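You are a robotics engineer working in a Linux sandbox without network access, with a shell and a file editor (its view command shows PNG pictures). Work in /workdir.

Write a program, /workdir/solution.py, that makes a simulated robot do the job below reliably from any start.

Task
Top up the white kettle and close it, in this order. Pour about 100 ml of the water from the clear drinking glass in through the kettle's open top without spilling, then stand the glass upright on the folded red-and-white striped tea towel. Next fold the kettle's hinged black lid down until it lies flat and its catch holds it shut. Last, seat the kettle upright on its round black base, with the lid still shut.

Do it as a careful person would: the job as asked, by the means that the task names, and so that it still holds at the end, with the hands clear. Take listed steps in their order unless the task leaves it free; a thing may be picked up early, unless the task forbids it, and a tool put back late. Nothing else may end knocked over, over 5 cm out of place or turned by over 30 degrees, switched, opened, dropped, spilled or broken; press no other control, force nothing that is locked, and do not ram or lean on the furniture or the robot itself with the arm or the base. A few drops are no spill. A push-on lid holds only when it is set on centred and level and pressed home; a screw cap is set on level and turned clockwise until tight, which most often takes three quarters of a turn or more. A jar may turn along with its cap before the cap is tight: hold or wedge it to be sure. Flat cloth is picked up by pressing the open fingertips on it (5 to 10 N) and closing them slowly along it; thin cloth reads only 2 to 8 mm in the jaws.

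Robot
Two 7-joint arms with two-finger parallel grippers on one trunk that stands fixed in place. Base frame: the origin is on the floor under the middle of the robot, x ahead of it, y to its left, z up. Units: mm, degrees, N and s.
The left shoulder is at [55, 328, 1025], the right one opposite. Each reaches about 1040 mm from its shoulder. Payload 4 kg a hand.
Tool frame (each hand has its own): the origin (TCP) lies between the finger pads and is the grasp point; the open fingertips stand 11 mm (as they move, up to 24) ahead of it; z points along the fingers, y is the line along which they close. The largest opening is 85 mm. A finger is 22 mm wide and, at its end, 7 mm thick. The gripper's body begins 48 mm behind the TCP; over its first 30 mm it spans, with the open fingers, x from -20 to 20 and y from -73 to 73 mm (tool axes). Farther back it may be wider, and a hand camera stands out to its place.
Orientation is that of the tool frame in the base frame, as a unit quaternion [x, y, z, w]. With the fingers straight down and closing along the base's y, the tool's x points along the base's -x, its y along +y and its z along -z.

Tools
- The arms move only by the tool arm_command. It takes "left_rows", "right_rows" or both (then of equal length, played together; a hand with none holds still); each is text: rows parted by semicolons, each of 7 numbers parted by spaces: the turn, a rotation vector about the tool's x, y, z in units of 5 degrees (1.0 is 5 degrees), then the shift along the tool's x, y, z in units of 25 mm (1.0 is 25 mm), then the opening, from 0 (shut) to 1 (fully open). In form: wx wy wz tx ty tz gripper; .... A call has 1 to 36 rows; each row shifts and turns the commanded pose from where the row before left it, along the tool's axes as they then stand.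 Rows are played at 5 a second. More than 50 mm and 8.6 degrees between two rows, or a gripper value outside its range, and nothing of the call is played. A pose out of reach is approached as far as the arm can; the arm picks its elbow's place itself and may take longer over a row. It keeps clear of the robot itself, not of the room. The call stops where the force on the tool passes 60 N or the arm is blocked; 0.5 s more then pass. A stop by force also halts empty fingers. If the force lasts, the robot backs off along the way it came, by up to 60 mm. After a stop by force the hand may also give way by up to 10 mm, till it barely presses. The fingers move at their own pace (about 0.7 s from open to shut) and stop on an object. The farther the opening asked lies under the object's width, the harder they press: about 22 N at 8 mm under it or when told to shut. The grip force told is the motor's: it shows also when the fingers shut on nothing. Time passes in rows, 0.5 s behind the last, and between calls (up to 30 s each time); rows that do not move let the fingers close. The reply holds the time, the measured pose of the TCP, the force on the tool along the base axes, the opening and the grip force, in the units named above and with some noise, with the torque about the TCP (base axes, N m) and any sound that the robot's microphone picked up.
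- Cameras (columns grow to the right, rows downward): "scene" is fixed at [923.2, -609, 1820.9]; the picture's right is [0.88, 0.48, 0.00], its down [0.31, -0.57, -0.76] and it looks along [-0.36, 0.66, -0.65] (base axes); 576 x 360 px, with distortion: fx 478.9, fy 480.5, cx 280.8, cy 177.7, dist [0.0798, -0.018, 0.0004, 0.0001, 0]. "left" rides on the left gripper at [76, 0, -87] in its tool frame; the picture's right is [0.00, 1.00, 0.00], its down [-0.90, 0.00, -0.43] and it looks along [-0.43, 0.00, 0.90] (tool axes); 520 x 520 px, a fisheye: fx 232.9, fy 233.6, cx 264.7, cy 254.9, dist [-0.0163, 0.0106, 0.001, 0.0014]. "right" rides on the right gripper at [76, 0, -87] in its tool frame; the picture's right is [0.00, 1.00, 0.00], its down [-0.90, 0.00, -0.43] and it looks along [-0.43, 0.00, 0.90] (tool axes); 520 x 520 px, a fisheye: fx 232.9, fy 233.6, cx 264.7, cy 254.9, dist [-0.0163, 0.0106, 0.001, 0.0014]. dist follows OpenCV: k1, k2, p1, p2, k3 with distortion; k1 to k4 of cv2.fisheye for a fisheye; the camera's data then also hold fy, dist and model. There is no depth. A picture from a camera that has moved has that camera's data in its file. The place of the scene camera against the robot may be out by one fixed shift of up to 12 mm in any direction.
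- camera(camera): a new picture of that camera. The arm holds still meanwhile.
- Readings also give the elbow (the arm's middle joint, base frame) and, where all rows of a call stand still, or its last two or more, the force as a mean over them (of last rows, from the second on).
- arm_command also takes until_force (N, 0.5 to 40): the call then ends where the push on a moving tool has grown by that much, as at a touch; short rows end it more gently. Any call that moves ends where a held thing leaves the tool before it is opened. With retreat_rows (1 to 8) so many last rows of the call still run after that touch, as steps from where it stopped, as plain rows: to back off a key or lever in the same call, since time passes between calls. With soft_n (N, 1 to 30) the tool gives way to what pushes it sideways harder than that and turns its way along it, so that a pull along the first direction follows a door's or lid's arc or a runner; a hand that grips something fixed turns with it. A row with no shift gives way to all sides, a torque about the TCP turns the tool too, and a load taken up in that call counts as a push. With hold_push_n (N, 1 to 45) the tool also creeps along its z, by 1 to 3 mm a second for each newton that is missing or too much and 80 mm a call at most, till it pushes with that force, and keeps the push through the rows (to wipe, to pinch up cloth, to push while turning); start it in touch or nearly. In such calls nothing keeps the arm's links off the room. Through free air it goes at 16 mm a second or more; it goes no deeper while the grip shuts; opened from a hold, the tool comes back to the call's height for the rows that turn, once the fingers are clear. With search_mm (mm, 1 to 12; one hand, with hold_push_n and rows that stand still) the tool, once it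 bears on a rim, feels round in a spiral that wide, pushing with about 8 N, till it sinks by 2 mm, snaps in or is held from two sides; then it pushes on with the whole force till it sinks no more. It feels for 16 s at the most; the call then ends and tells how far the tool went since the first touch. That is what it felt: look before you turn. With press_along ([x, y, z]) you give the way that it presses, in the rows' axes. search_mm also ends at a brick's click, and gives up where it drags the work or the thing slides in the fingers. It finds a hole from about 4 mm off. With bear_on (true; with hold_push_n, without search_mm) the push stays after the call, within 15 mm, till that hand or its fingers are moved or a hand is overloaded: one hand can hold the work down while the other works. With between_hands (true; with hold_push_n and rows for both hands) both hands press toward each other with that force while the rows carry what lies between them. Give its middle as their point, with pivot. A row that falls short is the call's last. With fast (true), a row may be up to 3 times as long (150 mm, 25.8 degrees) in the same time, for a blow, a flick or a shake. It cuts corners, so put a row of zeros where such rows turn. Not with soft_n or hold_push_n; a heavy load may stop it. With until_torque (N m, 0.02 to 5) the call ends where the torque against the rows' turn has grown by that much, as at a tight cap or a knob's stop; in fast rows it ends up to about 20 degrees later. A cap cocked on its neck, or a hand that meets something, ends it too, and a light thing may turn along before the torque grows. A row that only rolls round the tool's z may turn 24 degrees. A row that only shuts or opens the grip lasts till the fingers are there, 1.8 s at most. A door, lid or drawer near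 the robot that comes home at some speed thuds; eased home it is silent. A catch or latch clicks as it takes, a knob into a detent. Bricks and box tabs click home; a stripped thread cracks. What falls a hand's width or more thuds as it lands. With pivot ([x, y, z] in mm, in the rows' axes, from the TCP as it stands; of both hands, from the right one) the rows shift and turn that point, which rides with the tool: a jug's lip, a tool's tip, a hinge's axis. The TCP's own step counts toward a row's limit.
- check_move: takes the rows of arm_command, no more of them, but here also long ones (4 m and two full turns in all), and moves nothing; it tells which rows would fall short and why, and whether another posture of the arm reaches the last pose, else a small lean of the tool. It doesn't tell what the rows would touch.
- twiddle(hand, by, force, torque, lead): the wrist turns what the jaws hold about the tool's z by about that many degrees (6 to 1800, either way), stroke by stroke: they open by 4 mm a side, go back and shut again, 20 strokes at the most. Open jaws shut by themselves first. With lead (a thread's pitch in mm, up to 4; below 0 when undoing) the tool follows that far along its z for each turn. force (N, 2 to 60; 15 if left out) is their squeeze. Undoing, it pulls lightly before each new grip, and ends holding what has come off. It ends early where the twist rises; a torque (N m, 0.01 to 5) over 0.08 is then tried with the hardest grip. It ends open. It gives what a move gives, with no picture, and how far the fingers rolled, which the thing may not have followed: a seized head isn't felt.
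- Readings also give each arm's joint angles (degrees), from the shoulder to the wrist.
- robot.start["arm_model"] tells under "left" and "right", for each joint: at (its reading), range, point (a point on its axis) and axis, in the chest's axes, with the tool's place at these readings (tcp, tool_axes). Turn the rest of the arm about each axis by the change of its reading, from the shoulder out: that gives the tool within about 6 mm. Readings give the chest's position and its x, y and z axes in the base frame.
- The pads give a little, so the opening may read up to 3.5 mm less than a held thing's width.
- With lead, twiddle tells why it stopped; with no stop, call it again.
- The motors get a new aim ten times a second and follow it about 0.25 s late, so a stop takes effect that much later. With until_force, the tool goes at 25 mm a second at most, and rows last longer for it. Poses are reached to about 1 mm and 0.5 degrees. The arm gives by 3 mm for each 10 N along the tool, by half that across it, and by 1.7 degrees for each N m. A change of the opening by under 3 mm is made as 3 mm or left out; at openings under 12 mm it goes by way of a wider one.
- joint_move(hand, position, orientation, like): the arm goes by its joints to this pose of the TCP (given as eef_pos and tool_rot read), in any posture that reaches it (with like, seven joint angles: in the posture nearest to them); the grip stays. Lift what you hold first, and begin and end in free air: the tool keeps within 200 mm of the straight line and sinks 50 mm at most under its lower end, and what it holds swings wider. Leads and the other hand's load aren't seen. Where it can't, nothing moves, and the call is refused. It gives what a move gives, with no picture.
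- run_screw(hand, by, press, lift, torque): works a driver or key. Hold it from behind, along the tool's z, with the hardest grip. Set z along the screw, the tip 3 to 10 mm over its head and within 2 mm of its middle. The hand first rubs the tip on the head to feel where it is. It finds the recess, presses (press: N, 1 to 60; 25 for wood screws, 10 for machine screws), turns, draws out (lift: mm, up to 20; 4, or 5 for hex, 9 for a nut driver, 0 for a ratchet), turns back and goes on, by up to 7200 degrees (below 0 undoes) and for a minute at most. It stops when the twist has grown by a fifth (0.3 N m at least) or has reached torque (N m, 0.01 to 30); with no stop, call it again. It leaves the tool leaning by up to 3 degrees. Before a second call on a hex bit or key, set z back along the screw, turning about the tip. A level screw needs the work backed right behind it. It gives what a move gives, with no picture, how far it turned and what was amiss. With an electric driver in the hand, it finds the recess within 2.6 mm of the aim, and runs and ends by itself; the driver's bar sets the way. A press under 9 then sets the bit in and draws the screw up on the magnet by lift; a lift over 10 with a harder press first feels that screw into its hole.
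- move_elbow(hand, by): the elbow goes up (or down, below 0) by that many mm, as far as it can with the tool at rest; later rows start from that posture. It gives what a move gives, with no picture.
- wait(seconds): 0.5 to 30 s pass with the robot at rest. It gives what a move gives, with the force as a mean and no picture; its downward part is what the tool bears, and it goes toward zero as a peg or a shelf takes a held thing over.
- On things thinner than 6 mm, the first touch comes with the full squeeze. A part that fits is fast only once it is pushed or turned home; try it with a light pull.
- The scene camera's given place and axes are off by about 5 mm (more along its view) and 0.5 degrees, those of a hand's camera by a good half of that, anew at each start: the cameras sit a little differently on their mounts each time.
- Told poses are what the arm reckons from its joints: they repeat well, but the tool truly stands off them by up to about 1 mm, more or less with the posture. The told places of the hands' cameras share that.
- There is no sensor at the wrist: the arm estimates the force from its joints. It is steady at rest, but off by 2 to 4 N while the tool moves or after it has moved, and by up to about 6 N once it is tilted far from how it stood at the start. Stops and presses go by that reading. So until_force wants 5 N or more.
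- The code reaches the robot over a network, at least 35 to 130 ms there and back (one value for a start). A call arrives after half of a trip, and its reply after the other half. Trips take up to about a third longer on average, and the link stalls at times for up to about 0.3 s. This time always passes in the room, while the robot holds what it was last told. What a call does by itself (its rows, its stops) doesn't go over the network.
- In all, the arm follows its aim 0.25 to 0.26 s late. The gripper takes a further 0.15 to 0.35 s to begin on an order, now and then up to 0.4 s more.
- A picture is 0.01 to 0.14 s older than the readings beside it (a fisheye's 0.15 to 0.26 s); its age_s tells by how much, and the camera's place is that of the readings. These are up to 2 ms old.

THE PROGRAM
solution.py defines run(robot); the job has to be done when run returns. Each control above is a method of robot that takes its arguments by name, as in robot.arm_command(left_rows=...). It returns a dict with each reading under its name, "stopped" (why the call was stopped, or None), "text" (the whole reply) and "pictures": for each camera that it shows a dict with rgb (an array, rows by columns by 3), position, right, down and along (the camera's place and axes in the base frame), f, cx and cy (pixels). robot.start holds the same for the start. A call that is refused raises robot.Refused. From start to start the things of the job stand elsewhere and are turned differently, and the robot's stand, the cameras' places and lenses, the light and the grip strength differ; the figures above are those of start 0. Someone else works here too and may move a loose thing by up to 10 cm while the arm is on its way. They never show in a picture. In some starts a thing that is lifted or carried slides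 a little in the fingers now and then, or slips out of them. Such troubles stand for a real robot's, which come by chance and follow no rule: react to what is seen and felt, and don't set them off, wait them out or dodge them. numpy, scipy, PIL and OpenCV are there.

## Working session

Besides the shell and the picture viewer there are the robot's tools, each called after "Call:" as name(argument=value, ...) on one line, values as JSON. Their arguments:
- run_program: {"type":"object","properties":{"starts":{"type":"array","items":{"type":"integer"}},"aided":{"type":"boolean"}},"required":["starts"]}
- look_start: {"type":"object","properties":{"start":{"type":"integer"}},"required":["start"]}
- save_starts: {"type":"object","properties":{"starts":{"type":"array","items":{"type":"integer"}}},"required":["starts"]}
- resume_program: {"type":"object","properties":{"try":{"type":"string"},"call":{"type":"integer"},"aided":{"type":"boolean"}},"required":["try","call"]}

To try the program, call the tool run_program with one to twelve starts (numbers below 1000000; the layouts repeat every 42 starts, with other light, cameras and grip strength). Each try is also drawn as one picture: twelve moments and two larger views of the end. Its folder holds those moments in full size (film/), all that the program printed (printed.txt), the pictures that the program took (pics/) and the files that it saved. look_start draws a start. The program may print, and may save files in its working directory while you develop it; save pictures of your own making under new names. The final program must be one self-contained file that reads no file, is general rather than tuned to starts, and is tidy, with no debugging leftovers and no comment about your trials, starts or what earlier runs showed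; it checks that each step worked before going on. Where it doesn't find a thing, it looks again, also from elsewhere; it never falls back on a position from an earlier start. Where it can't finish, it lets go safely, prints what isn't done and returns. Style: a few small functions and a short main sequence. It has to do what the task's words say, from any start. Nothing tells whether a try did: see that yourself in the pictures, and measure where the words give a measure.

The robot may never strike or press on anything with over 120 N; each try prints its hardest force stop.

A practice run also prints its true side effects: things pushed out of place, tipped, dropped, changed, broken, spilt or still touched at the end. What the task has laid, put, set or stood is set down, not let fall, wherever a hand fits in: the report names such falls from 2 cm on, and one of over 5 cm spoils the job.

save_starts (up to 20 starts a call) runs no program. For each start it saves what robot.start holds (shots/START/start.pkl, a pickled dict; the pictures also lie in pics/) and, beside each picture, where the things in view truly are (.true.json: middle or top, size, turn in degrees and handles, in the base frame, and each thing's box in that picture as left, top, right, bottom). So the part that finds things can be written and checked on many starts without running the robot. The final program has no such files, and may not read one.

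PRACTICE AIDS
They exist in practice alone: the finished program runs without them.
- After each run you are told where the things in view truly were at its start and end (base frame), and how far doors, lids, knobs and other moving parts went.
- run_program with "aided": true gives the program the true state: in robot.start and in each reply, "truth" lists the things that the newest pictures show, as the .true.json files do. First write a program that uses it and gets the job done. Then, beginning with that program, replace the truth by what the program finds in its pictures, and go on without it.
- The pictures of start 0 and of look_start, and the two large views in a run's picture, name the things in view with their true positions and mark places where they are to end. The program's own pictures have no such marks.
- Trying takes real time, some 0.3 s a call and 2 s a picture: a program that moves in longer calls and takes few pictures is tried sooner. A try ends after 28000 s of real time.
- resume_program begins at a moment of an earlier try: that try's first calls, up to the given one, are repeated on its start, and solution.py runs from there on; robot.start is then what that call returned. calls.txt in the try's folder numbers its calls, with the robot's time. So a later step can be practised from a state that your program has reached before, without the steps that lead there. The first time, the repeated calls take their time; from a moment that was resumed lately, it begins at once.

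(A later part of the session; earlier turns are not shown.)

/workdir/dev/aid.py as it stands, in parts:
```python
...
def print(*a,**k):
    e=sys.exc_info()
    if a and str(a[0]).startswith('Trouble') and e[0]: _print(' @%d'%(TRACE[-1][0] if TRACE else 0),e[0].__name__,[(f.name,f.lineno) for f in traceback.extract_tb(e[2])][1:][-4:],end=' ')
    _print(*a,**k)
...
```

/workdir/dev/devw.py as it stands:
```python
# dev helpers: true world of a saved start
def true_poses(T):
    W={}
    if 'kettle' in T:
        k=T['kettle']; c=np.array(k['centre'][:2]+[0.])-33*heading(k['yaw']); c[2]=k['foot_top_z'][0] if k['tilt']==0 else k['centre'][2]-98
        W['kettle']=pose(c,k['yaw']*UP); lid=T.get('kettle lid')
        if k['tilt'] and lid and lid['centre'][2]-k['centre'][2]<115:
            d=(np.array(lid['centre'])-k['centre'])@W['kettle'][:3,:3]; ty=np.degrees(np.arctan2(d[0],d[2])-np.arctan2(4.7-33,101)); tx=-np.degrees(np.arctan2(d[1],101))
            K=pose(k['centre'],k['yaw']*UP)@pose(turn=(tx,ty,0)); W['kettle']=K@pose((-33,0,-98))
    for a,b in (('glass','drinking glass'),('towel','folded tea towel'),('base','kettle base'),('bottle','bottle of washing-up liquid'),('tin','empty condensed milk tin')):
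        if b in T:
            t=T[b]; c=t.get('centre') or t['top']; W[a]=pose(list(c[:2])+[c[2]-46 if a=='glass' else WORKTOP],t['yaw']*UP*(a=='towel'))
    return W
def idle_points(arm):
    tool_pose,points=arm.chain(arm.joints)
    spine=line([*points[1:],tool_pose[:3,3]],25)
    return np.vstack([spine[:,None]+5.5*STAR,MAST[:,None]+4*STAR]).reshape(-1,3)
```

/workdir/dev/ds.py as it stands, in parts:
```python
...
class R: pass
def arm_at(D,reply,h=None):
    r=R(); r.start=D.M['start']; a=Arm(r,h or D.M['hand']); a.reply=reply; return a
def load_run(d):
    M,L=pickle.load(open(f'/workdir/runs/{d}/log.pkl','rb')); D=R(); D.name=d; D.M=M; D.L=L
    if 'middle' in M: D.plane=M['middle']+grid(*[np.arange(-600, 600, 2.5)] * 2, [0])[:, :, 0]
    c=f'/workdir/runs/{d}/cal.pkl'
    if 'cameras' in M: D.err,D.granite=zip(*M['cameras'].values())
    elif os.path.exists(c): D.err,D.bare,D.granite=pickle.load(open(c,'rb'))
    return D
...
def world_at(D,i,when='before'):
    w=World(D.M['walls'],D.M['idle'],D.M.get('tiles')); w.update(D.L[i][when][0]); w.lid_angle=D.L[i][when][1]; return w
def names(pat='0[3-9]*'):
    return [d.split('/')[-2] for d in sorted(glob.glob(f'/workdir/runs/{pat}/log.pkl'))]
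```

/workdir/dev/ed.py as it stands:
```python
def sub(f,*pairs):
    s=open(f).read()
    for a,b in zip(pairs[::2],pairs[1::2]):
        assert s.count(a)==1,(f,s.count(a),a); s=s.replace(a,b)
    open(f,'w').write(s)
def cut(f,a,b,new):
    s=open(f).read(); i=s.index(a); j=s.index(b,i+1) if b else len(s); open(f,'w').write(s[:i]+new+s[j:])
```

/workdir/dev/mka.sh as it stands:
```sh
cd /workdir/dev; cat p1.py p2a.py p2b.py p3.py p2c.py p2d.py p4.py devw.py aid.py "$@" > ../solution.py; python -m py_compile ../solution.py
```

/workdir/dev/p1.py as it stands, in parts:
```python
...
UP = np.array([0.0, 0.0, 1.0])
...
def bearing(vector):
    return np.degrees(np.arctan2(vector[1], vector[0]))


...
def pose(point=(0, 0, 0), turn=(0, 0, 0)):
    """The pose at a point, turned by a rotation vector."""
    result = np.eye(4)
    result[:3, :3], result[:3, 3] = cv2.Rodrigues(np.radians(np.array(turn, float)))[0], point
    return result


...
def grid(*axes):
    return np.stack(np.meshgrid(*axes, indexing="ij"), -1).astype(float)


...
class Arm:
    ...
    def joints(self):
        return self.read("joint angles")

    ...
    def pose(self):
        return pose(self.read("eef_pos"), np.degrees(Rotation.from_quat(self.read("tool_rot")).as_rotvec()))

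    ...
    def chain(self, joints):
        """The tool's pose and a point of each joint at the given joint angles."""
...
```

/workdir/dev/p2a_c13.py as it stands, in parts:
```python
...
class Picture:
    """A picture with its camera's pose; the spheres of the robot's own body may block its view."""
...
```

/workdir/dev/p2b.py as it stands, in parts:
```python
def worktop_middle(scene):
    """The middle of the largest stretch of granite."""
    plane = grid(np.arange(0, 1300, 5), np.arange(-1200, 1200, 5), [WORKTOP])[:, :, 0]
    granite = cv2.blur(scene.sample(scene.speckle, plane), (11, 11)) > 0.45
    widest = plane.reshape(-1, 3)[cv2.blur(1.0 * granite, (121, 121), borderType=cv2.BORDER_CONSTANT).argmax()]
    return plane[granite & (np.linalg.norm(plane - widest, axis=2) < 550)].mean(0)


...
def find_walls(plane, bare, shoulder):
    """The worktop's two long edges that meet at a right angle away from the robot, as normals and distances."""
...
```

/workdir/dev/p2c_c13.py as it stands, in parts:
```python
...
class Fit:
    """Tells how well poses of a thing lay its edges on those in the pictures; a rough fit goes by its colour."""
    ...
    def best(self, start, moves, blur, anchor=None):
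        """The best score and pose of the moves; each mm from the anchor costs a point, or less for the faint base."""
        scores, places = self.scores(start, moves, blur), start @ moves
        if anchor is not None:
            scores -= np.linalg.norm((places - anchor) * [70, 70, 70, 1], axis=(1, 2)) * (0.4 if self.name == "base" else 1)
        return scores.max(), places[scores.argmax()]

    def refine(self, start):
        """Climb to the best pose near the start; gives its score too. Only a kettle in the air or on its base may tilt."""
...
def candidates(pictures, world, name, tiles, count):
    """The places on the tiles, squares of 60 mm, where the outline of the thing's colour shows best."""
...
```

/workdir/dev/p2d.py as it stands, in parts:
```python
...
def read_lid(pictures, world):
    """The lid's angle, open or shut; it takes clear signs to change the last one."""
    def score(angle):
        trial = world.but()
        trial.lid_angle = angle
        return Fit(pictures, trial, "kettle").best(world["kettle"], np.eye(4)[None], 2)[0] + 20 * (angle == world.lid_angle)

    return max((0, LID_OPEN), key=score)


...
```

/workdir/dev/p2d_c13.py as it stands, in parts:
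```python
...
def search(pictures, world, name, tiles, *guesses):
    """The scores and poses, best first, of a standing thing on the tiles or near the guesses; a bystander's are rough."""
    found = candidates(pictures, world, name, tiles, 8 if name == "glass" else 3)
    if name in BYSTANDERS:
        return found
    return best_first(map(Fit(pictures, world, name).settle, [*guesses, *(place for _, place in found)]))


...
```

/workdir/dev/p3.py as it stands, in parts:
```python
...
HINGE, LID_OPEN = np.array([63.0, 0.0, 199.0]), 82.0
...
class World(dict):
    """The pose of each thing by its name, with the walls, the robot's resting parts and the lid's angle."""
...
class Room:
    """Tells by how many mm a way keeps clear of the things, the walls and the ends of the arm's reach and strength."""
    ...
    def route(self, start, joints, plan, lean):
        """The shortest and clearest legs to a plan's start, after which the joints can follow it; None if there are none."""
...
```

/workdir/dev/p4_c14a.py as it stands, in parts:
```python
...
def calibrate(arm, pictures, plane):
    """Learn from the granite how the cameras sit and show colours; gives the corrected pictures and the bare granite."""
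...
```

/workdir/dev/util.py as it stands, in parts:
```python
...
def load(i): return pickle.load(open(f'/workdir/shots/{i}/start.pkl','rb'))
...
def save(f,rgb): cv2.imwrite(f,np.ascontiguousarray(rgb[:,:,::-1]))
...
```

```bash
cd /workdir/dev; cp p2d.py p2d_c14a.py; python - <<'E'
from ed import sub
sub('p2d.py','''    """The lid's angle, open or shut; it takes clear signs to change the last one."""''',
'''    """The lid's angle, open or shut. It takes clear signs to change the last one, and the dark mouth can pass for a lid."""''',
'''        return Fit(pictures, trial, "kettle").best(world["kettle"], np.eye(4)[None], 2)[0] + 20 * (angle == world.lid_angle)
''','''        bonus = 23 * (angle == world.lid_angle) + 15 * (angle == LID_OPEN)
        return Fit(pictures, trial, "kettle").best(world["kettle"], np.eye(4)[None], 2)[0] + bonus
''')
E
rm /tmp/lid.pkl; df -h /workdir | tail -1
cat > j18.py <<'E'
# is the arm ever stuck? route to the rest posture from every logged empty-hand state
from ds import *
import gc
tot=bad=0
for n in names('08*'):
    D=load_run(n)
    for i,l in enumerate(D.L):
        if l['cam']!='scene' and 'after' in l and not l.get('grip'):
            w=world_at(D,i,'after'); a=arm_at(D,l['last']); a.opening=85 if a.width>80 else a.width
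            room=Room(a,w,(),None,a.width); yaw=bearing(w["kettle"][:3, 3] + w["towel"][:3, 3] - 2 * a.shoulder)
            rest=a.senses*[yaw,8,0,90,0,np.copysign(20,a.joints[5]),0]; tot+=1
            if not room.route((a.pose,a.lean),a.joints,[a.chain(rest)[0]],0): bad+=1; print(n,i,l['where'][-4:-2],a.joints,a.lean,flush=True)
    del D; gc.collect()
print(tot,bad)
E
timeout 560 python j18.py
```

```text
/dev/vda        252G   20G   62G  25% /
423 0
```

```bash
cd /workdir/dev; sh mka.sh
```

```text
(no output)
```

Call:
run_program(starts=[21021,21063,21000,21002,21003,21004,21005,21006,21007,21008,21009,21010])

```text
start 21021: the program ran to its end; ended at 539 s after 382 calls; force stops 0; side effects: none; picture: runs/082_start21021/film.png
truly, at the start (base frame, mm): drinking glass middle [684.0, -66.0, 956.0], turned -125.0 degrees; kettle middle [804.0, 105.0, 1008.0], turned 177.0 degrees; folded tea towel middle [694.0, 406.0, 918.0], turned -80.0 degrees; kettle lid middle [782.0, 106.0, 1166.0], turned to 81.8 degrees (shut 0.0, open 82.0); kettle base top [963.0, 348.0, 927.0], turned 179.0 degrees; kettle switch middle [785.0, 203.0, 932.0], turned to 0.0 degrees (shut 0.0, open 14.0); top kitchen unit drawer middle [775.0, 249.0, 787.0], slid to 0.0 (shut 0.0, open 475.0)
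truly, at the end (base frame, mm): drinking glass middle [693.0, 405.0, 973.0], turned -98.0 degrees; kettle middle [948.0, 374.0, 1024.0], turned 127.0 degrees; folded tea towel middle [694.0, 406.0, 918.0], turned -80.0 degrees; kettle lid middle [964.0, 351.0, 1125.0], turned to -0.0 degrees (shut 0.0, open 82.0); kettle base middle [963.0, 348.0, 921.0], turned -91.0 degrees; top kitchen unit drawer middle [775.0, 249.0, 787.0], slid to 0.0 (shut 0.0, open 475.0); kettle base cord middle [1100.0, 218.0, 943.0]; kettle base plug middle [1138.0, 190.0, 1080.0], turned -90.0 degrees; empty condensed milk tin middle [1080.0, 80.0, 951.0], turned -180.0 degrees; washing-up liquid cap middle [1058.0, -19.0, 1091.0], turned -90.0 degrees; bottle of washing-up liquid middle [1058.0, -19.0, 1002.0], turned -90.0 degrees; second kitchen unit drawer middle [775.0, 249.0, 642.0], slid to 0.0 (shut 0.0, open 475.0)
truly, parts that move: kettle lid turns from 0 (shut) to 82 (open) degrees: 81.8 at the start, -0 to 82 on the way, -0 at the end; kettle switch turns from 0 (shut) to 14 (open) degrees: 0 at the start, 0 to 0 on the way, 0 at the end; top kitchen unit drawer slides from 0 (shut) to 475 (open) mm: 0 at the start, 0 to 0 on the way, 0 at the end; second kitchen unit drawer slides from 0 (shut) to 475 (open) mm: 0 at the start, 0 to 0 on the way, 0 at the end
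l w2About 100 ml were poured.
 [284 click]All done.
 cpu55

start 21063: the program ran to its end; ended at 498 s after 360 calls; force stops 0; side effects: none; picture: runs/082_start21063/film.png
truly, at the start (base frame, mm): drinking glass middle [684.0, -66.0, 956.0], turned -125.0 degrees; kettle middle [804.0, 105.0, 1008.0], turned 177.0 degrees; folded tea towel middle [694.0, 406.0, 918.0], turned -80.0 degrees; kettle lid middle [782.0, 106.0, 1166.0], turned to 81.8 degrees (shut 0.0, open 82.0); kettle base top [963.0, 348.0, 927.0], turned 179.0 degrees
truly, at the end (base frame, mm): drinking glass middle [696.0, 408.0, 973.0], turned -116.0 degrees; kettle middle [949.0, 377.0, 1024.0], turned 117.0 degrees; folded tea towel middle [694.0, 406.0, 918.0], turned -80.0 degrees; kettle lid middle [961.0, 351.0, 1125.0], turned to -0.0 degrees (shut 0.0, open 82.0); kettle base middle [963.0, 348.0, 921.0], turned -91.0 degrees; top kitchen unit drawer middle [775.0, 249.0, 787.0], slid to 0.0 (shut 0.0, open 475.0); kettle base cord middle [1100.0, 218.0, 943.0]; kettle base plug middle [1138.0, 190.0, 1080.0], turned -90.0 degrees; empty condensed milk tin middle [1080.0, 80.0, 951.0], turned -180.0 degrees; washing-up liquid cap middle [1058.0, -19.0, 1091.0], turned -90.0 degrees; bottle of washing-up liquid middle [1058.0, -19.0, 1002.0], turned -90.0 degrees; second kitchen unit drawer middle [775.0, 249.0, 642.0], slid to 0.0 (shut 0.0, open 475.0)
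truly, parts that move: kettle lid turns from 0 (shut) to 82 (open) degrees: 81.8 at the start, -0 to 82 on the way, -0 at the end; kettle switch turns from 0 (shut) to 14 (open) degrees: 0 at the start, 0 to 0 on the way, 0 at the end; top kitchen unit drawer slides from 0 (shut) to 475 (open) mm: 0 at the start, 0 to 0 on the way, 0 at the end; second kitchen unit drawer slides from 0 (shut) to 475 (open) mm: 0 at the start, 0 to 0 on the way, 0 at the end
l w2About 98 ml were poured.
 [264 click]All done.
 cpu60

start 21000: the program ran to its end; ended at 613 s after 425 calls; force stops 0; side effects: none; picture: runs/082_start21000/film.png
truly, at the start (base frame, mm): drinking glass middle [615.0, -91.0, 956.0], turned 109.0 degrees; kettle middle [823.0, 133.0, 1008.0], turned -12.0 degrees; folded tea towel middle [562.0, 224.0, 918.0], turned 54.0 degrees; kettle lid middle [844.0, 129.0, 1166.0], turned to 81.8 degrees (shut 0.0, open 82.0); kettle base top [959.0, 317.0, 927.0], turned -64.0 degrees
truly, at the end (base frame, mm): drinking glass middle [562.0, 224.0, 973.0], turned 129.0 degrees; kettle middle [949.0, 310.0, 1028.0], turned 138.0 degrees; folded tea towel middle [562.0, 224.0, 918.0], turned 53.0 degrees; kettle lid middle [961.0, 290.0, 1130.0], turned to -0.0 degrees (shut 0.0, open 82.0); kettle base cord middle [1017.0, 254.0, 956.0]; kettle base middle [979.0, 297.0, 921.0], turned 19.0 degrees; kettle base plug middle [1088.0, 140.0, 1080.0], turned -90.0 degrees; empty condensed milk tin middle [1030.0, 30.0, 951.0], turned -180.0 degrees; top kitchen unit drawer middle [725.0, 199.0, 787.0], slid to 0.0 (shut 0.0, open 475.0); washing-up liquid cap middle [1008.0, -69.0, 1091.0], turned -90.0 degrees; bottle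 of washing-up liquid middle [1008.0, -69.0, 1002.0], turned -90.0 degrees
truly, parts that move: kettle lid turns from 0 (shut) to 82 (open) degrees: 81.8 at the start, -0 to 82 on the way, -0 at the end; kettle switch turns from 0 (shut) to 14 (open) degrees: 0 at the start, 0 to 0 on the way, 0 at the end; top kitchen unit drawer slides from 0 (shut) to 475 (open) mm: 0 at the start, 0 to 0 on the way, 0 at the end; second kitchen unit drawer slides from 0 (shut) to 475 (open) mm: 0 at the start, 0 to 0 on the way, 0 at the end
l w2About 101 ml were poured.
 [251 click]All done.
 cpu72

start 21002: the program ran to its end; ended at 188 s after 50 calls; force stops 0; side effects: none; picture: runs/082_start21002/film.png
truly, at the start (base frame, mm): drinking glass middle [715.0, 531.0, 956.0], turned -93.0 degrees; kettle middle [395.0, 530.0, 1008.0], turned -100.0 degrees; folded tea towel middle [156.0, 651.0, 918.0], turned -43.0 degrees; kettle lid middle [392.0, 509.0, 1166.0], turned to 81.8 degrees (shut 0.0, open 82.0); kettle base top [343.0, 811.0, 927.0], turned -138.0 degrees; kettle switch middle [296.0, 524.0, 932.0], turned to 0.0 degrees (shut 0.0, open 14.0); top kitchen unit drawer middle [408.0, 618.0, 787.0], slid to 0.0 (shut 0.0, open 475.0)
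truly, at the end (base frame, mm): drinking glass middle [715.0, 531.0, 956.0], turned -93.0 degrees; kettle middle [515.0, 401.0, 1008.0], turned 36.0 degrees; folded tea towel middle [156.0, 651.0, 918.0], turned -43.0 degrees; kettle lid middle [532.0, 414.0, 1166.0], turned to 81.8 degrees (shut 0.0, open 82.0); kettle base top [343.0, 811.0, 927.0], turned -138.0 degrees; kettle switch middle [591.0, 337.0, 932.0], turned to 0.0 degrees (shut 0.0, open 14.0); washing-up liquid cap middle [797.0, 629.0, 1091.0], turned -45.0 degrees; bottle of washing-up liquid middle [797.0, 629.0, 1002.0], turned -45.0 degrees; top kitchen unit drawer middle [408.0, 618.0, 787.0], slid to 0.0 (shut 0.0, open 475.0); empty condensed milk tin middle [742.0, 714.0, 951.0], turned -135.0 degrees
truly, parts that move: kettle lid turns from 0 (shut) to 82 (open) degrees: 81.8 at the start, 81.8 to 82 on the way, 81.8 at the end; kettle switch turns from 0 (shut) to 14 (open) degrees: 0 at the start, 0 to 0 on the way, 0 at the end; top kitchen unit drawer slides from 0 (shut) to 475 (open) mm: 0 at the start, 0 to 0 on the way, 0 at the end; tap spout turns from 0 (shut) to 60 (open) degrees: 0 at the start, 0 to 0 on the way, 0 at the end
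 @48 Unfinished [('survey', 1692), ('survey', 1277), ('find_all', 1260)] Trouble: not all things can be found.
Not done: pouring the water, standing the glass on the towel, shutting the lid, seating the kettle on its base.
 cpu172

start 21003: the program ran to its end; ended at 357 s after 244 calls; force stops 0; side effects: none; picture: runs/082_start21003/film.png
truly, at the start (base frame, mm): drinking glass middle [616.0, -38.0, 956.0], turned 75.0 degrees; kettle middle [870.0, 63.0, 1008.0], turned -98.0 degrees; folded tea towel middle [626.0, 202.0, 918.0], turned 30.0 degrees; kettle lid middle [868.0, 41.0, 1166.0], turned to 81.8 degrees (shut 0.0, open 82.0); kettle base top [897.0, 303.0, 927.0], turned 85.0 degrees
truly, at the end (base frame, mm): drinking glass middle [623.0, 201.0, 973.0], turned 85.0 degrees; kettle middle [892.0, 275.0, 1024.0], turned -104.0 degrees; folded tea towel middle [626.0, 202.0, 918.0], turned 30.0 degrees; kettle lid middle [899.0, 302.0, 1125.0], turned to -0.0 degrees (shut 0.0, open 82.0); kettle base top [897.0, 303.0, 927.0], turned 85.0 degrees; kettle switch middle [792.0, 275.0, 948.0], turned to 0.0 degrees (shut 0.0, open 14.0); kettle base middle [897.0, 303.0, 921.0], turned 175.0 degrees; kettle base cord middle [960.0, 153.0, 974.0]; top kitchen unit drawer middle [725.0, 199.0, 787.0], slid to 0.0 (shut 0.0, open 475.0); kettle base plug middle [1088.0, 140.0, 1080.0], turned -90.0 degrees; empty condensed milk tin middle [1030.0, 30.0, 951.0], turned -180.0 degrees; washing-up liquid cap middle [1008.0, -69.0, 1091.0], turned -90.0 degrees; bottle of washing-up liquid middle [1008.0, -69.0, 1002.0], turned -90.0 degrees; second kitchen unit drawer middle [725.0, 199.0, 642.0], slid to 0.0 (shut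 0.0, open 475.0)
truly, parts that move: kettle lid turns from 0 (shut) to 82 (open) degrees: 81.8 at the start, -0 to 81.9 on the way, -0 at the end; kettle switch turns from 0 (shut) to 14 (open) degrees: 0 at the start, 0 to 0 on the way, 0 at the end; top kitchen unit drawer slides from 0 (shut) to 475 (open) mm: 0 at the start, 0 to 0 on the way, 0 at the end; second kitchen unit drawer slides from 0 (shut) to 475 (open) mm: 0 at the start, 0 to 0 on the way, 0 at the end; tap spout turns from 0 (shut) to 60 (open) degrees: 0 at the start, 0 to 0 on the way, 0 at the end
l w2About 100 ml were poured.
 [167 click]All done.
 cpu59

start 21004: the program ran to its end; ended at 347 s after 234 calls; force stops 0; side effects: none; picture: runs/082_start21004/film.png
truly, at the start (base frame, mm): drinking glass middle [640.0, -130.0, 956.0], turned -3.0 degrees; kettle middle [864.0, 2.0, 1008.0], turned -98.0 degrees; folded tea towel middle [605.0, 136.0, 918.0], turned -46.0 degrees; kettle lid middle [861.0, -20.0, 1166.0], turned to 81.8 degrees (shut 0.0, open 82.0); kettle base top [888.0, 303.0, 927.0], turned 54.0 degrees
truly, at the end (base frame, mm): drinking glass middle [608.0, 136.0, 973.0], turned 1.0 degrees; kettle middle [882.0, 269.0, 1024.0], turned -107.0 degrees; folded tea towel middle [605.0, 136.0, 918.0], turned -46.0 degrees; kettle lid middle [890.0, 295.0, 1125.0], turned to -0.0 degrees (shut 0.0, open 82.0); kettle base top [888.0, 303.0, 927.0], turned 54.0 degrees; kettle switch middle [782.0, 273.0, 948.0], turned to 0.0 degrees (shut 0.0, open 14.0); kettle base middle [888.0, 303.0, 921.0], turned 144.0 degrees; kettle base cord middle [943.0, 188.0, 975.0]; top kitchen unit drawer middle [725.0, 199.0, 787.0],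 slid to 0.0 (shut 0.0, open 475.0); kettle base plug middle [1088.0, 140.0, 1080.0], turned -90.0 degrees; empty condensed milk tin middle [1030.0, 30.0, 951.0], turned -180.0 degrees; washing-up liquid cap middle [1008.0, -69.0, 1091.0], turned -90.0 degrees; bottle of washing-up liquid middle [1008.0, -69.0, 1002.0], turned -90.0 degrees; second kitchen unit drawer middle [725.0, 199.0, 642.0], slid to 0.0 (shut 0.0, open 475.0)
truly, parts that move: kettle lid turns from 0 (shut) to 82 (open) degrees: 81.8 at the start, -0 to 81.9 on the way, -0 at the end; kettle switch turns from 0 (shut) to 14 (open) degrees: 0 at the start, 0 to 0 on the way, 0 at the end; top kitchen unit drawer slides from 0 (shut) to 475 (open) mm: 0 at the start, 0 to 0 on the way, 0 at the end; second kitchen unit drawer slides from 0 (shut) to 475 (open) mm: 0 at the start, 0 to 0 on the way, 0 at the end; tap spout turns from 0 (shut) to 60 (open) degrees: 0 at the start, 0 to 0 on the way, 0 at the end
l w2About 94 ml were poured.
 [156 click]All done.
 cpu56

start 21005: the program ran to its end; ended at 668 s after 409 calls; force stops 0; side effects: none; picture: runs/082_start21005/film.png
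truly, at the start (base frame, mm): drinking glass middle [655.0, 134.0, 956.0], turned 72.0 degrees; kettle middle [914.0, 33.0, 1008.0], turned -89.0 degrees; folded tea towel middle [646.0, 362.0, 918.0], turned 129.0 degrees; kettle lid middle [915.0, 11.0, 1166.0], turned to 81.8 degrees (shut 0.0, open 82.0); kettle base top [934.0, 329.0, 927.0], turned 163.0 degrees
truly, at the end (base frame, mm): drinking glass middle [645.0, 362.0, 973.0], turned 86.0 degrees; kettle middle [911.0, 348.0, 1024.0], turned 133.0 degrees; folded tea towel middle [646.0, 362.0, 918.0], turned 129.0 degrees; kettle lid middle [930.0, 327.0, 1125.0], turned to -0.0 degrees (shut 0.0, open 82.0); kettle base middle [934.0, 329.0, 921.0], turned -107.0 degrees; top kitchen unit drawer middle [775.0, 199.0, 787.0], slid to 0.0 (shut 0.0, open 475.0); kettle base cord middle [1075.0, 176.0, 943.0]; kettle base plug middle [1138.0, 140.0, 1080.0], turned -90.0 degrees; empty condensed milk tin middle [1080.0, 30.0, 951.0], turned -180.0 degrees; washing-up liquid cap middle [1058.0, -69.0, 1091.0], turned -90.0 degrees; bottle of washing-up liquid middle [1058.0, -69.0, 1002.0], turned -90.0 degrees; second kitchen unit drawer middle [775.0, 199.0, 642.0], slid to 0.0 (shut 0.0, open 475.0)
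truly, parts that move: kettle lid turns from 0 (shut) to 82 (open) degrees: 81.8 at the start, -0 to 81.9 on the way, -0 at the end; kettle switch turns from 0 (shut) to 14 (open) degrees: 0 at the start, 0 to 0 on the way, 0 at the end; top kitchen unit drawer slides from 0 (shut) to 475 (open) mm: 0 at the start, 0 to 0 on the way, 0 at the end; tap spout turns from 0 (shut) to 60 (open) degrees: 0 at the start, 0 to 0 on the way, 0 at the end; second kitchen unit drawer slides from 0 (shut) to 475 (open) mm: 0 at the start, 0 to 0 on the way, 0 at the end
l w2 ODD tin [455.3  97. ]About 100 ml were poured.
 [328 click] UNSEEN74 keAll done.
 cpu153

start 21006: the program ran to its end; ended at 469 s after 326 calls; force stops 0; side effects: none; picture: runs/082_start21006/film.png
truly, at the start (base frame, mm): drinking glass middle [578.0, -30.0, 956.0], turned 70.0 degrees; kettle middle [781.0, 143.0, 1008.0], turned 2.0 degrees; folded tea towel middle [705.0, 362.0, 918.0], turned 129.0 degrees; kettle lid middle [803.0, 144.0, 1166.0], turned to 81.8 degrees (shut 0.0, open 82.0); kettle base top [926.0, 457.0, 927.0], turned -180.0 degrees
truly, at the end (base frame, mm): drinking glass middle [689.0, 359.0, 973.0], turned 63.0 degrees; kettle middle [895.0, 414.0, 1024.0], turned -84.0 degrees; folded tea towel middle [705.0, 362.0, 918.0], turned 129.0 degrees; kettle lid middle [893.0, 442.0, 1125.0], turned to -0.0 degrees (shut 0.0, open 82.0); kettle base top [890.0, 450.0, 927.0], turned 179.0 degrees; kettle switch middle [801.0, 380.0, 948.0], turned to 0.0 degrees (shut 0.0, open 14.0); kettle base middle [890.0, 450.0, 921.0], turned -91.0 degrees; kettle base cord middle [1032.0, 297.0, 952.0]; top kitchen unit drawer middle [725.0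, 249.0, 787.0], slid to 0.0 (shut 0.0, open 475.0); kettle base plug middle [1088.0, 190.0, 1080.0], turned -90.0 degrees; empty condensed milk tin middle [1030.0, 80.0, 951.0], turned -180.0 degrees
truly, parts that move: kettle lid turns from 0 (shut) to 82 (open) degrees: 81.8 at the start, -0 to 81.9 on the way, -0 at the end; kettle switch turns from 0 (shut) to 14 (open) degrees: 0 at the start, 0 to 0 on the way, 0 at the end; top kitchen unit drawer slides from 0 (shut) to 475 (open) mm: 0 at the start, 0 to 0 on the way, 0 at the end; second kitchen unit drawer slides from 0 (shut) to 475 (open) mm: 0 at the start, 0 to 0 on the way, 0 at the end; tap spout turns from 0 (shut) to 60 (open) degrees: 0 at the start, 0 to 0 on the way, 0 at the end
l w2About 101 ml were poured.
 [195 click]All done.
 cpu80

start 21007: the program ran to its end; ended at 320 s after 217 calls; force stops 0; side effects: none; picture: runs/082_start21007/film.png
truly, at the start (base frame, mm): drinking glass middle [649.0, -24.0, 956.0], turned -72.0 degrees; kettle middle [843.0, 109.0, 1008.0], turned -102.0 degrees; folded tea towel middle [571.0, 227.0, 918.0], turned -1.0 degrees; kettle lid middle [839.0, 88.0, 1166.0], turned to 81.8 degrees (shut 0.0, open 82.0); kettle base top [915.0, 357.0, 927.0], turned 89.0 degrees
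truly, at the end (base frame, mm): drinking glass middle [570.0, 228.0, 973.0], turned -81.0 degrees; kettle middle [912.0, 327.0, 1024.0], turned -97.0 degrees; folded tea towel middle [571.0, 227.0, 918.0], turned -1.0 degrees; kettle lid middle [915.0, 355.0, 1125.0], turned to -0.0 degrees (shut 0.0, open 82.0); kettle base top [915.0, 357.0, 927.0], turned 89.0 degrees; kettle switch middle [813.0, 314.0, 948.0], turned to 0.0 degrees (shut 0.0, open 14.0); kettle base middle [915.0, 357.0, 921.0], turned 179.0 degrees; kettle base cord middle [971.0, 196.0, 966.0]; top kitchen unit drawer middle [725.0, 249.0, 787.0], slid to 0.0 (shut 0.0, open 475.0); kettle base plug middle [1088.0, 190.0, 1080.0], turned -90.0 degrees; empty condensed milk tin middle [1030.0, 80.0, 951.0], turned -180.0 degrees; washing-up liquid cap middle [1008.0, -19.0, 1091.0], turned -90.0 degrees; bottle of washing-up liquid middle [1008.0, -19.0, 1002.0], turned -90.0 degrees; second kitchen unit drawer middle [725.0, 249.0, 642.0], slid to 0.0 (shut 0.0, open 475.0)
truly, parts that move: kettle lid turns from 0 (shut) to 82 (open) degrees: 81.8 at the start, -0 to 81.8 on the way, -0 at the end; kettle switch turns from 0 (shut) to 14 (open) degrees: 0 at the start, 0 to 0 on the way, 0 at the end; top kitchen unit drawer slides from 0 (shut) to 475 (open) mm: 0 at the start, 0 to 0 on the way, 0 at the end; tap spout turns from 0 (shut) to 60 (open) degrees: 0 at the start, 0 to 0 on the way, 0 at the end; second kitchen unit drawer slides from 0 (shut) to 475 (open) mm: 0 at the start, 0 to 0 on the way, 0 at the end
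l w2About 98 ml were poured.
 [142 click]All done.
 cpu60

start 21008: the program ran to its end; ended at 557 s after 376 calls; force stops 0; side effects: none; picture: runs/082_start21008/film.png
truly, at the start (base frame, mm): drinking glass middle [676.0, 146.0, 956.0], turned -49.0 degrees; kettle middle [893.0, 94.0, 1008.0], turned 7.0 degrees; folded tea towel middle [625.0, 324.0, 918.0], turned 100.0 degrees; kettle lid middle [915.0, 97.0, 1166.0], turned to 81.8 degrees (shut 0.0, open 82.0); kettle base top [1003.0, 325.0, 927.0], turned -87.0 degrees
truly, at the end (base frame, mm): drinking glass middle [623.0, 323.0, 973.0], turned -45.0 degrees; kettle middle [962.0, 342.0, 1027.0], turned 118.0 degrees; folded tea towel middle [625.0, 324.0, 918.0], turned 100.0 degrees; kettle lid middle [970.0, 317.0, 1128.0], turned to -0.0 degrees (shut 0.0, open 82.0); kettle base middle [980.0, 312.0, 921.0], turned -16.0 degrees; kettle base cord middle [1069.0, 259.0, 960.0]; top kitchen unit drawer middle [775.0, 199.0, 787.0], slid to 0.0 (shut 0.0, open 475.0); kettle base plug middle [1138.0, 140.0, 1080.0], turned -90.0 degrees; empty condensed milk tin middle [1080.0, 30.0, 951.0], turned -180.0 degrees; washing-up liquid cap middle [1058.0, -69.0, 1091.0], turned -90.0 degrees; bottle of washing-up liquid middle [1058.0, -69.0, 1002.0], turned -90.0 degrees; second kitchen unit drawer middle [775.0, 199.0, 642.0], slid to 0.0 (shut 0.0, open 475.0)
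truly, parts that move: kettle lid turns from 0 (shut) to 82 (open) degrees: 81.8 at the start, -0 to 81.9 on the way, -0 at the end; kettle switch turns from 0 (shut) to 14 (open) degrees: 0 at the start, 0 to 0 on the way, 0 at the end; top kitchen unit drawer slides from 0 (shut) to 475 (open) mm: 0 at the start, 0 to 0 on the way, 0 at the end; second kitchen unit drawer slides from 0 (shut) to 475 (open) mm: 0 at the start, 0 to 0 on the way, 0 at the end
l w2About 100 ml were poured.
 [278 click]All done.
 cpu82

start 21009: the program ran to its end; ended at 385 s after 284 calls; force stops 0; side effects: none; picture: runs/082_start21009/film.png
truly, at the start (base frame, mm): drinking glass middle [673.0, -64.0, 956.0], turned 83.0 degrees; kettle middle [679.0, 100.0, 1008.0], turned -168.0 degrees; folded tea towel middle [612.0, 430.0, 918.0], turned -6.0 degrees; kettle lid middle [658.0, 95.0, 1166.0], turned to 81.8 degrees (shut 0.0, open 82.0); kettle base top [913.0, 342.0, 927.0], turned 4.0 degrees; kettle switch middle [636.0, 189.0, 932.0], turned to 0.0 degrees (shut 0.0, open 14.0)
truly, at the end (base frame, mm): drinking glass middle [610.0, 428.0, 973.0], turned 133.0 degrees; kettle middle [902.0, 364.0, 1027.0], turned 127.0 degrees; folded tea towel middle [612.0, 430.0, 918.0], turned -6.0 degrees; kettle lid middle [920.0, 347.0, 1128.0], turned to -0.0 degrees (shut 0.0, open 82.0); kettle base cord middle [963.0, 263.0, 959.0]; kettle base middle [924.0, 334.0, 921.0], turned 101.0 degrees; kettle base plug middle [1088.0, 190.0, 1080.0], turned -90.0 degrees; top kitchen unit drawer middle [725.0, 249.0, 787.0], slid to 0.0 (shut 0.0, open 475.0); empty condensed milk tin middle [1030.0, 80.0, 951.0], turned -180.0 degrees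; washing-up liquid cap middle [1008.0, -19.0, 1091.0], turned -90.0 degrees; bottle of washing-up liquid middle [1008.0, -19.0, 1002.0], turned -90.0 degrees; second kitchen unit drawer middle [725.0, 249.0, 642.0], slid to 0.0 (shut 0.0, open 475.0)
truly, parts that move: kettle lid turns from 0 (shut) to 82 (open) degrees: 81.8 at the start, -0 to 81.9 on the way, -0 at the end; kettle switch turns from 0 (shut) to 14 (open) degrees: 0 at the start, 0 to 0 on the way, 0 at the end; top kitchen unit drawer slides from 0 (shut) to 475 (open) mm: 0 at the start, 0 to 0 on the way, 0 at the end; second kitchen unit drawer slides from 0 (shut) to 475 (open) mm: 0 at the start, 0 to 0 on the way, 0 at the end
l w2About 103 ml were poured.
 [199 click]All done.
 cpu51

start 21010: the program ran to its end; ended at 302 s after 206 calls; force stops 0; side effects: none; picture: runs/082_start21010/film.png
truly, at the start (base frame, mm): drinking glass middle [453.0, -473.0, 956.0], turned 138.0 degrees; kettle middle [638.0, -555.0, 1008.0], turned -147.0 degrees; folded tea towel middle [593.0, -257.0, 918.0], turned 89.0 degrees; kettle lid middle [620.0, -567.0, 1166.0], turned to 81.8 degrees (shut 0.0, open 82.0); kettle base top [903.0, -444.0, 927.0], turned -46.0 degrees; kettle switch middle [566.0, -487.0, 932.0], turned to 0.0 degrees (shut 0.0, open 14.0); top kitchen unit drawer middle [653.0, -372.0, 787.0], slid to 0.0 (shut 0.0, open 475.0); kettle base cord middle [857.0, -522.0, 970.0]
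truly, at the end (base frame, mm): drinking glass middle [592.0, -255.0, 973.0], turned 47.0 degrees; kettle middle [885.0, -475.0, 1028.0], turned -150.0 degrees; folded tea towel middle [593.0, -257.0, 918.0], turned 89.0 degrees; kettle lid middle [914.0, -462.0, 1128.0], turned to -0.0 degrees (shut 0.0, open 82.0); kettle base top [904.0, -455.0, 927.0], turned -44.0 degrees; kettle switch middle [812.0, -403.0, 956.0], turned to 0.0 degrees (shut 0.0, open 14.0); kettle base middle [904.0, -455.0, 921.0], turned 46.0 degrees; kettle base cord middle [853.0, -532.0, 959.0]; kettle base plug middle [868.0, -670.0, 1080.0], turned -135.0 degrees; top kitchen unit drawer middle [653.0, -372.0, 787.0], slid to 0.0 (shut 0.0, open 475.0); empty condensed milk tin middle [750.0, -707.0, 951.0], turned 135.0 degrees; washing-up liquid cap middle [664.0, -762.0, 1091.0], turned -135.0 degrees
truly, parts that move: kettle lid turns from 0 (shut) to 82 (open) degrees: 81.8 at the start, -0 to 81.8 on the way, -0 at the end; kettle switch turns from 0 (shut) to 14 (open) degrees: 0 at the start, 0 to 0 on the way, 0 at the end; top kitchen unit drawer slides from 0 (shut) to 475 (open) mm: 0 at the start, 0 to 0 on the way, 0 at the end; second kitchen unit drawer slides from 0 (shut) to 475 (open) mm: 0 at the start, 0 to 0 on the way, 0 at the end; tap spout turns from 0 (shut) to 60 (open) degrees: 0 at the start, 0 to 0 on the way, 0 at the end
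r w2About 100 ml were poured.
 [134 click]All done.
 cpu55
```

View /workdir/runs/082_start21002/film.png

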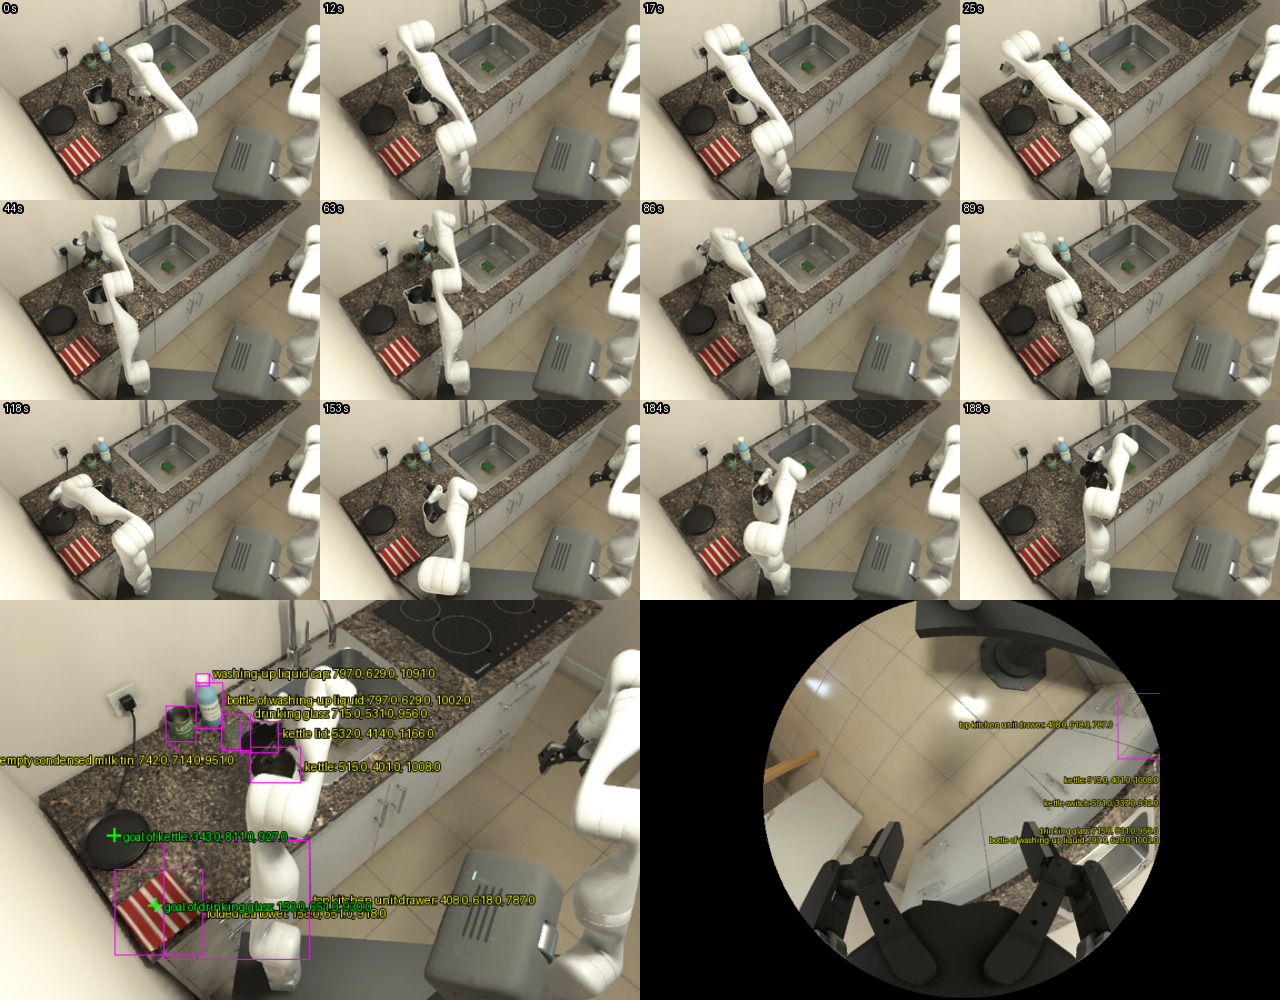

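```bash
cd /workdir/dev; python - <<'E'
import pickle,numpy as np
np.set_printoptions(precision=0,suppress=True,linewidth=200)
M,L=pickle.load(open('/workdir/runs/082_start21002/log.pkl','rb')); h='left'
for n,name,r in M['trace']: print(n,name[:7],'%.0fs'%r['time'],np.array(r[h+'_eef_pos']),'F',np.array(r[h+'_ft_force']),'el',np.array(r[h+'_elbow']),(r['stopped'] or '')[:50],np.array(r[h+'_joint angles']))
print([(l['n'],l['cam']) for l in L])
E
```

```text
1 arm_com 3s [ 355.  336. 1279.] F [ 1. -1. -1.] el [  78.  288. 1443.]  [-132.   -5. -119.   60.   -5.  117. -169.]
2 joint_m 6s [ 361.  378. 1291.] F [ 1. -1.  1.] el [  66.  279. 1443.]  [-109.   -6.  -86.   60.   -6.  113. -124.]
3 joint_m 9s [ 366.  431. 1303.] F [ 1. -0. -0.] el [  48.  306. 1445.]  [-82.  -3. -59.  61.  -2. 108. -85.]
4 joint_m 12s [ 370.  488. 1310.] F [ 0. -0. -0.] el [  46.  311. 1445.]  [-70.  -3. -39.  62.  -2. 102. -42.]
5 joint_m 15s [ 373.  546. 1311.] F [2. 0. 0.] el [  48.  325. 1445.]  [-48.  -1. -12.  62.  -1.  97.   0.]
6 arm_com 15s [ 367.  545. 1310.] F [ 1. -0. -0.] el [  46.  323. 1445.]  [-48.  -2. -12.  63.  -1.  97.   1.]
7 wait 17s [ 367.  545. 1310.] F [ 1. -0. -0.] el [  46.  323. 1445.]  [-48.  -2. -12.  63.  -1.  97.   1.]
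10 arm_com 19s [ 412.  480. 1311.] F [ 1.  0. -1.] el [  52.  330. 1446.]  [-40.  -1. -17.  62.   1.  97.  38.]
11 wait 20s [ 412.  480. 1311.] F [ 1. -0. -1.] el [  51.  330. 1446.]  [-40.  -1. -17.  62.   0.  97.  38.]
14 arm_com 24s [ 320.  612. 1310.] F [ 1.  0. -1.] el [  51.  328. 1445.]  [-52.  -1.  -4.  62.  -2.  97. -37.]
15 wait 25s [ 320.  611. 1310.] F [ 1.  0. -1.] el [  51.  328. 1445.]  [-52.  -1.  -4.  62.  -2.  97. -36.]
18 joint_m 40s [ 436.  632. 1234.] F [ 1. -1.  0.] el [ 111.  371. 1440.]  [-34.   9.  -4.  67.  13.  83. -51.]
19 joint_m 42s [ 572.  657. 1146.] F [ 0. -0. -0.] el [ 244.  404. 1396.]  [-20.  28.   2.  58.  23.  78. -61.]
20 joint_m 43s [ 610.  663. 1120.] F [-0. -1. -1.] el [ 287.  410. 1370.]  [-18.  35.   2.  52.  25.  79. -62.]
21 wait 44s [ 610.  663. 1120.] F [ 0. -1. -1.] el [ 286.  410. 1371.]  [-18.  35.   2.  52.  25.  78. -62.]
24 joint_m 63s [ 669.  575. 1120.] F [ 2. -1. -1.] el [ 308.  379. 1361.]  [-10.  37.   1.  48.  25.  80. -61.]
25 wait 64s [ 669.  575. 1120.] F [ 2. -1. -1.] el [ 308.  379. 1361.]  [-10.  37.   1.  48.  25.  80. -61.]
28 joint_m 86s [ 558.  728. 1120.] F [ 1. -1. -1.] el [ 228.  432. 1397.]  [-30.  28.   1.  64.  20.  66. -44.]
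29 joint_m 88s [ 530.  765. 1120.] F [ 1. -0. -1.] el [ 217.  445. 1398.]  [-35.  28.   1.  64.  18.  64. -39.]
30 wait 89s [ 530.  765. 1120.] F [ 1. -0. -1.] el [ 217.  445. 1398.]  [-35.  28.   1.  64.  18.  64. -39.]
33 joint_m 114s [ 441.  736. 1120.] F [ 1. -0.  0.] el [ 138.  404. 1432.]  [-41.  15.  -3.  83.  19.  57. -38.]
34 joint_m 116s [ 329.  700. 1121.] F [ 0. -0. -1.] el [  57.  335. 1446.]  [-47.   0.  -0. 100.  14.  53. -29.]
35 joint_m 117s [ 307.  693. 1120.] F [ 2.  0. -0.] el [  44.  320. 1445.]  [-48.  -2.   1. 103.  13.  52. -27.]
36 wait 118s [ 307.  693. 1120.] F [ 2.  0. -1.] el [  44.  321. 1445.]  [-48.  -2.   1. 103.  13.  52. -27.]
39 joint_m 148s [ 307.  599. 1120.] F [ 1.  1. -1.] el [ -13.  294. 1438.]  [-30. -11.   3. 110.  21.  58. -45.]
40 joint_m 150s [ 306.  528. 1120.] F [-0.  3. -0.] el [ -49.  306. 1431.]  [-15. -15.   1. 113.  26.  66. -61.]
41 joint_m 151s [ 307.  457. 1120.] F [-1.  2.  0.] el [ -58.  342. 1429.]  [  3. -16.  -1. 114.  29.  76. -80.]
42 wait 152s [ 307.  457. 1120.] F [-1.  1.  0.] el [ -58.  342. 1429.]  [  3. -16.  -1. 114.  29.  76. -80.]
45 joint_m 184s [ 396.  428. 1121.] F [-2.  2.  2.] el [  40.  343. 1445.]  [ 19.  -3.  10. 103.  31.  76. -86.]
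46 joint_m 186s [ 509.  392. 1120.] F [ 0.  0. -0.] el [ 152.  315. 1435.]  [ 12.  13.   1.  86.  30.  78. -87.]
47 joint_m 187s [ 532.  384. 1121.] F [ 1. -0.  0.] el [ 174.  310. 1429.]  [ 13.  16.   1.  82.  30.  79. -87.]
48 wait 188s [ 531.  385. 1120.] F [1. 0. 0.] el [ 173.  310. 1430.]  [ 13.  16.   1.  82.  30.  79. -87.]
[(8, 'left'), (9, 'scene'), (12, 'left'), (13, 'scene'), (16, 'left'), (17, 'scene'), (22, 'left'), (23, 'scene'), (26, 'left'), (27, 'scene'), (31, 'left'), (32, 'scene'), (37, 'left'), (38, 'scene'), (43, 'left'), (44, 'scene'), (49, 'left'), (50, 'scene')]
```

```bash
cd /workdir/dev; cat > j19.py <<'E'
from ds import *
D=load_run('082_start21002')
r=R(); r.start=D.M['start']
middle=worktop_middle(Picture(r.start['pictures']['scene'])); print(middle)
a=Arm(r,'left'); o=Arm(r,'right'); a.other=o
def P(i): l=D.L[i]; return Picture(l['pic'],np.vstack([arm_at(D,l['last'],h).body for h in('left','right')]))
plane = middle + grid(*[np.arange(-600, 600, 2.5)] * 2, [0])[:, :, 0]
pictures,bare=calibrate(a,[P(0),P(2),P(4),P(5)],plane)
normals, distances = find_walls(plane, bare, a.shoulder); print(normals,distances,a.cameras)
tiles = plane[::24, ::24].reshape(-1, 3)
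tiles = tiles[(cKDTree(plane[bare][::5]).query(tiles)[0] < 240) & np.all(tiles @ normals.T < distances + 10, 1)]
w=World((normals,distances),np.zeros((1,3)),tiles)
K=pose((400.7,562.5,910),-100*UP)
first=Picture(r.start['pictures']['scene'],np.vstack([a.body,o.body]),*a.cameras['scene'])
for ps in (pictures,pictures+[first]):
    for s,p in candidates(ps,w,'kettle',tiles,6): print('cand',round(s),p[:3,3])
    for s,p in search(ps,w,'kettle',tiles): print('search',round(s),p[:3,3],bearing(p[:3,0]))
    print('at truth',Fit(ps,w,'kettle').refine(K)[0],[Fit([p],w,'kettle').refine(K)[0] for p in ps],[Fit([p],w,'kettle',True).best(K,np.eye(4)[None],20)[0] for p in ps])
ims=[cv2.resize(np.clip(255*(p.data['rgb']/255.)**.75,0,255).astype(np.uint8),(520,400)) for p in pictures+[first]]
util.save('v.png',util.grid(ims,3))
E
python j19.py
```

```text
[489.4 631.2 910. ]
[[-0.7  0.7  0. ]
 [ 0.7  0.7  0. ]] [ 421.6 1114.3] {'left': (array([-0.5,  1.6,  1.5, -0.1,  0.5, -0.6]), array([4.9, 4.7, 4.6], dtype=float32)), 'scene': (array([  6.5,  -5.2, -14.7,   0.1,  -0.1,  -0. ]), array([4.8, 4.7, 4.6], dtype=float32))}
cand 49 [ 84.4 336.2 910. ]
cand 47 [ 44.4 516.2 910. ]
cand 47 [754.4 766.2 910. ]
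cand 37 [924.4 526.2 910. ]
cand 35 [634.4 936.2 910. ]
cand 33 [404.4 556.2 910. ]
search 20 [ 96.1 334.7 910. ] 175.10999999999999
search 13 [771.9 770.1 910. ] 153.75
search 12 [ 67.1 507.5 910. ] 86.82000000000001
at truth 259.63897583661753 [np.float64(19.55307415934376), np.float64(124.71587371826173), np.float64(129.5061725542188), np.float64(0.0)] [np.float64(0.8132849052514285), np.float64(17.16743253755468), np.float64(13.048747810717224), np.float64(0.0)]
cand 74 [754.4 766.2 910. ]
cand 71 [ 84.4 316.2 910. ]
cand 58 [ 44.4 506.2 910. ]
cand 51 [454.4  56.2 910. ]
cand 50 [634.4 926.2 910. ]
cand 44 [404.4 546.2 910. ]
search 65 [ 36.9 493.5 910. ] 98.07000000000001
search 27 [769.2 769.2 910. ] 155.745
search 19 [ 94.4 333.8 910. ] 175.10999999999999
at truth 471.1374346989222 [np.float64(19.55307415934376), np.float64(124.71587371826173), np.float64(129.5061725542188), np.float64(0.0), np.float64(210.9272088507085)] [np.float64(0.8132849052514285), np.float64(17.16743253755468), np.float64(13.048747810717224), np.float64(0.0), np.float64(7.522015644416346)]
```

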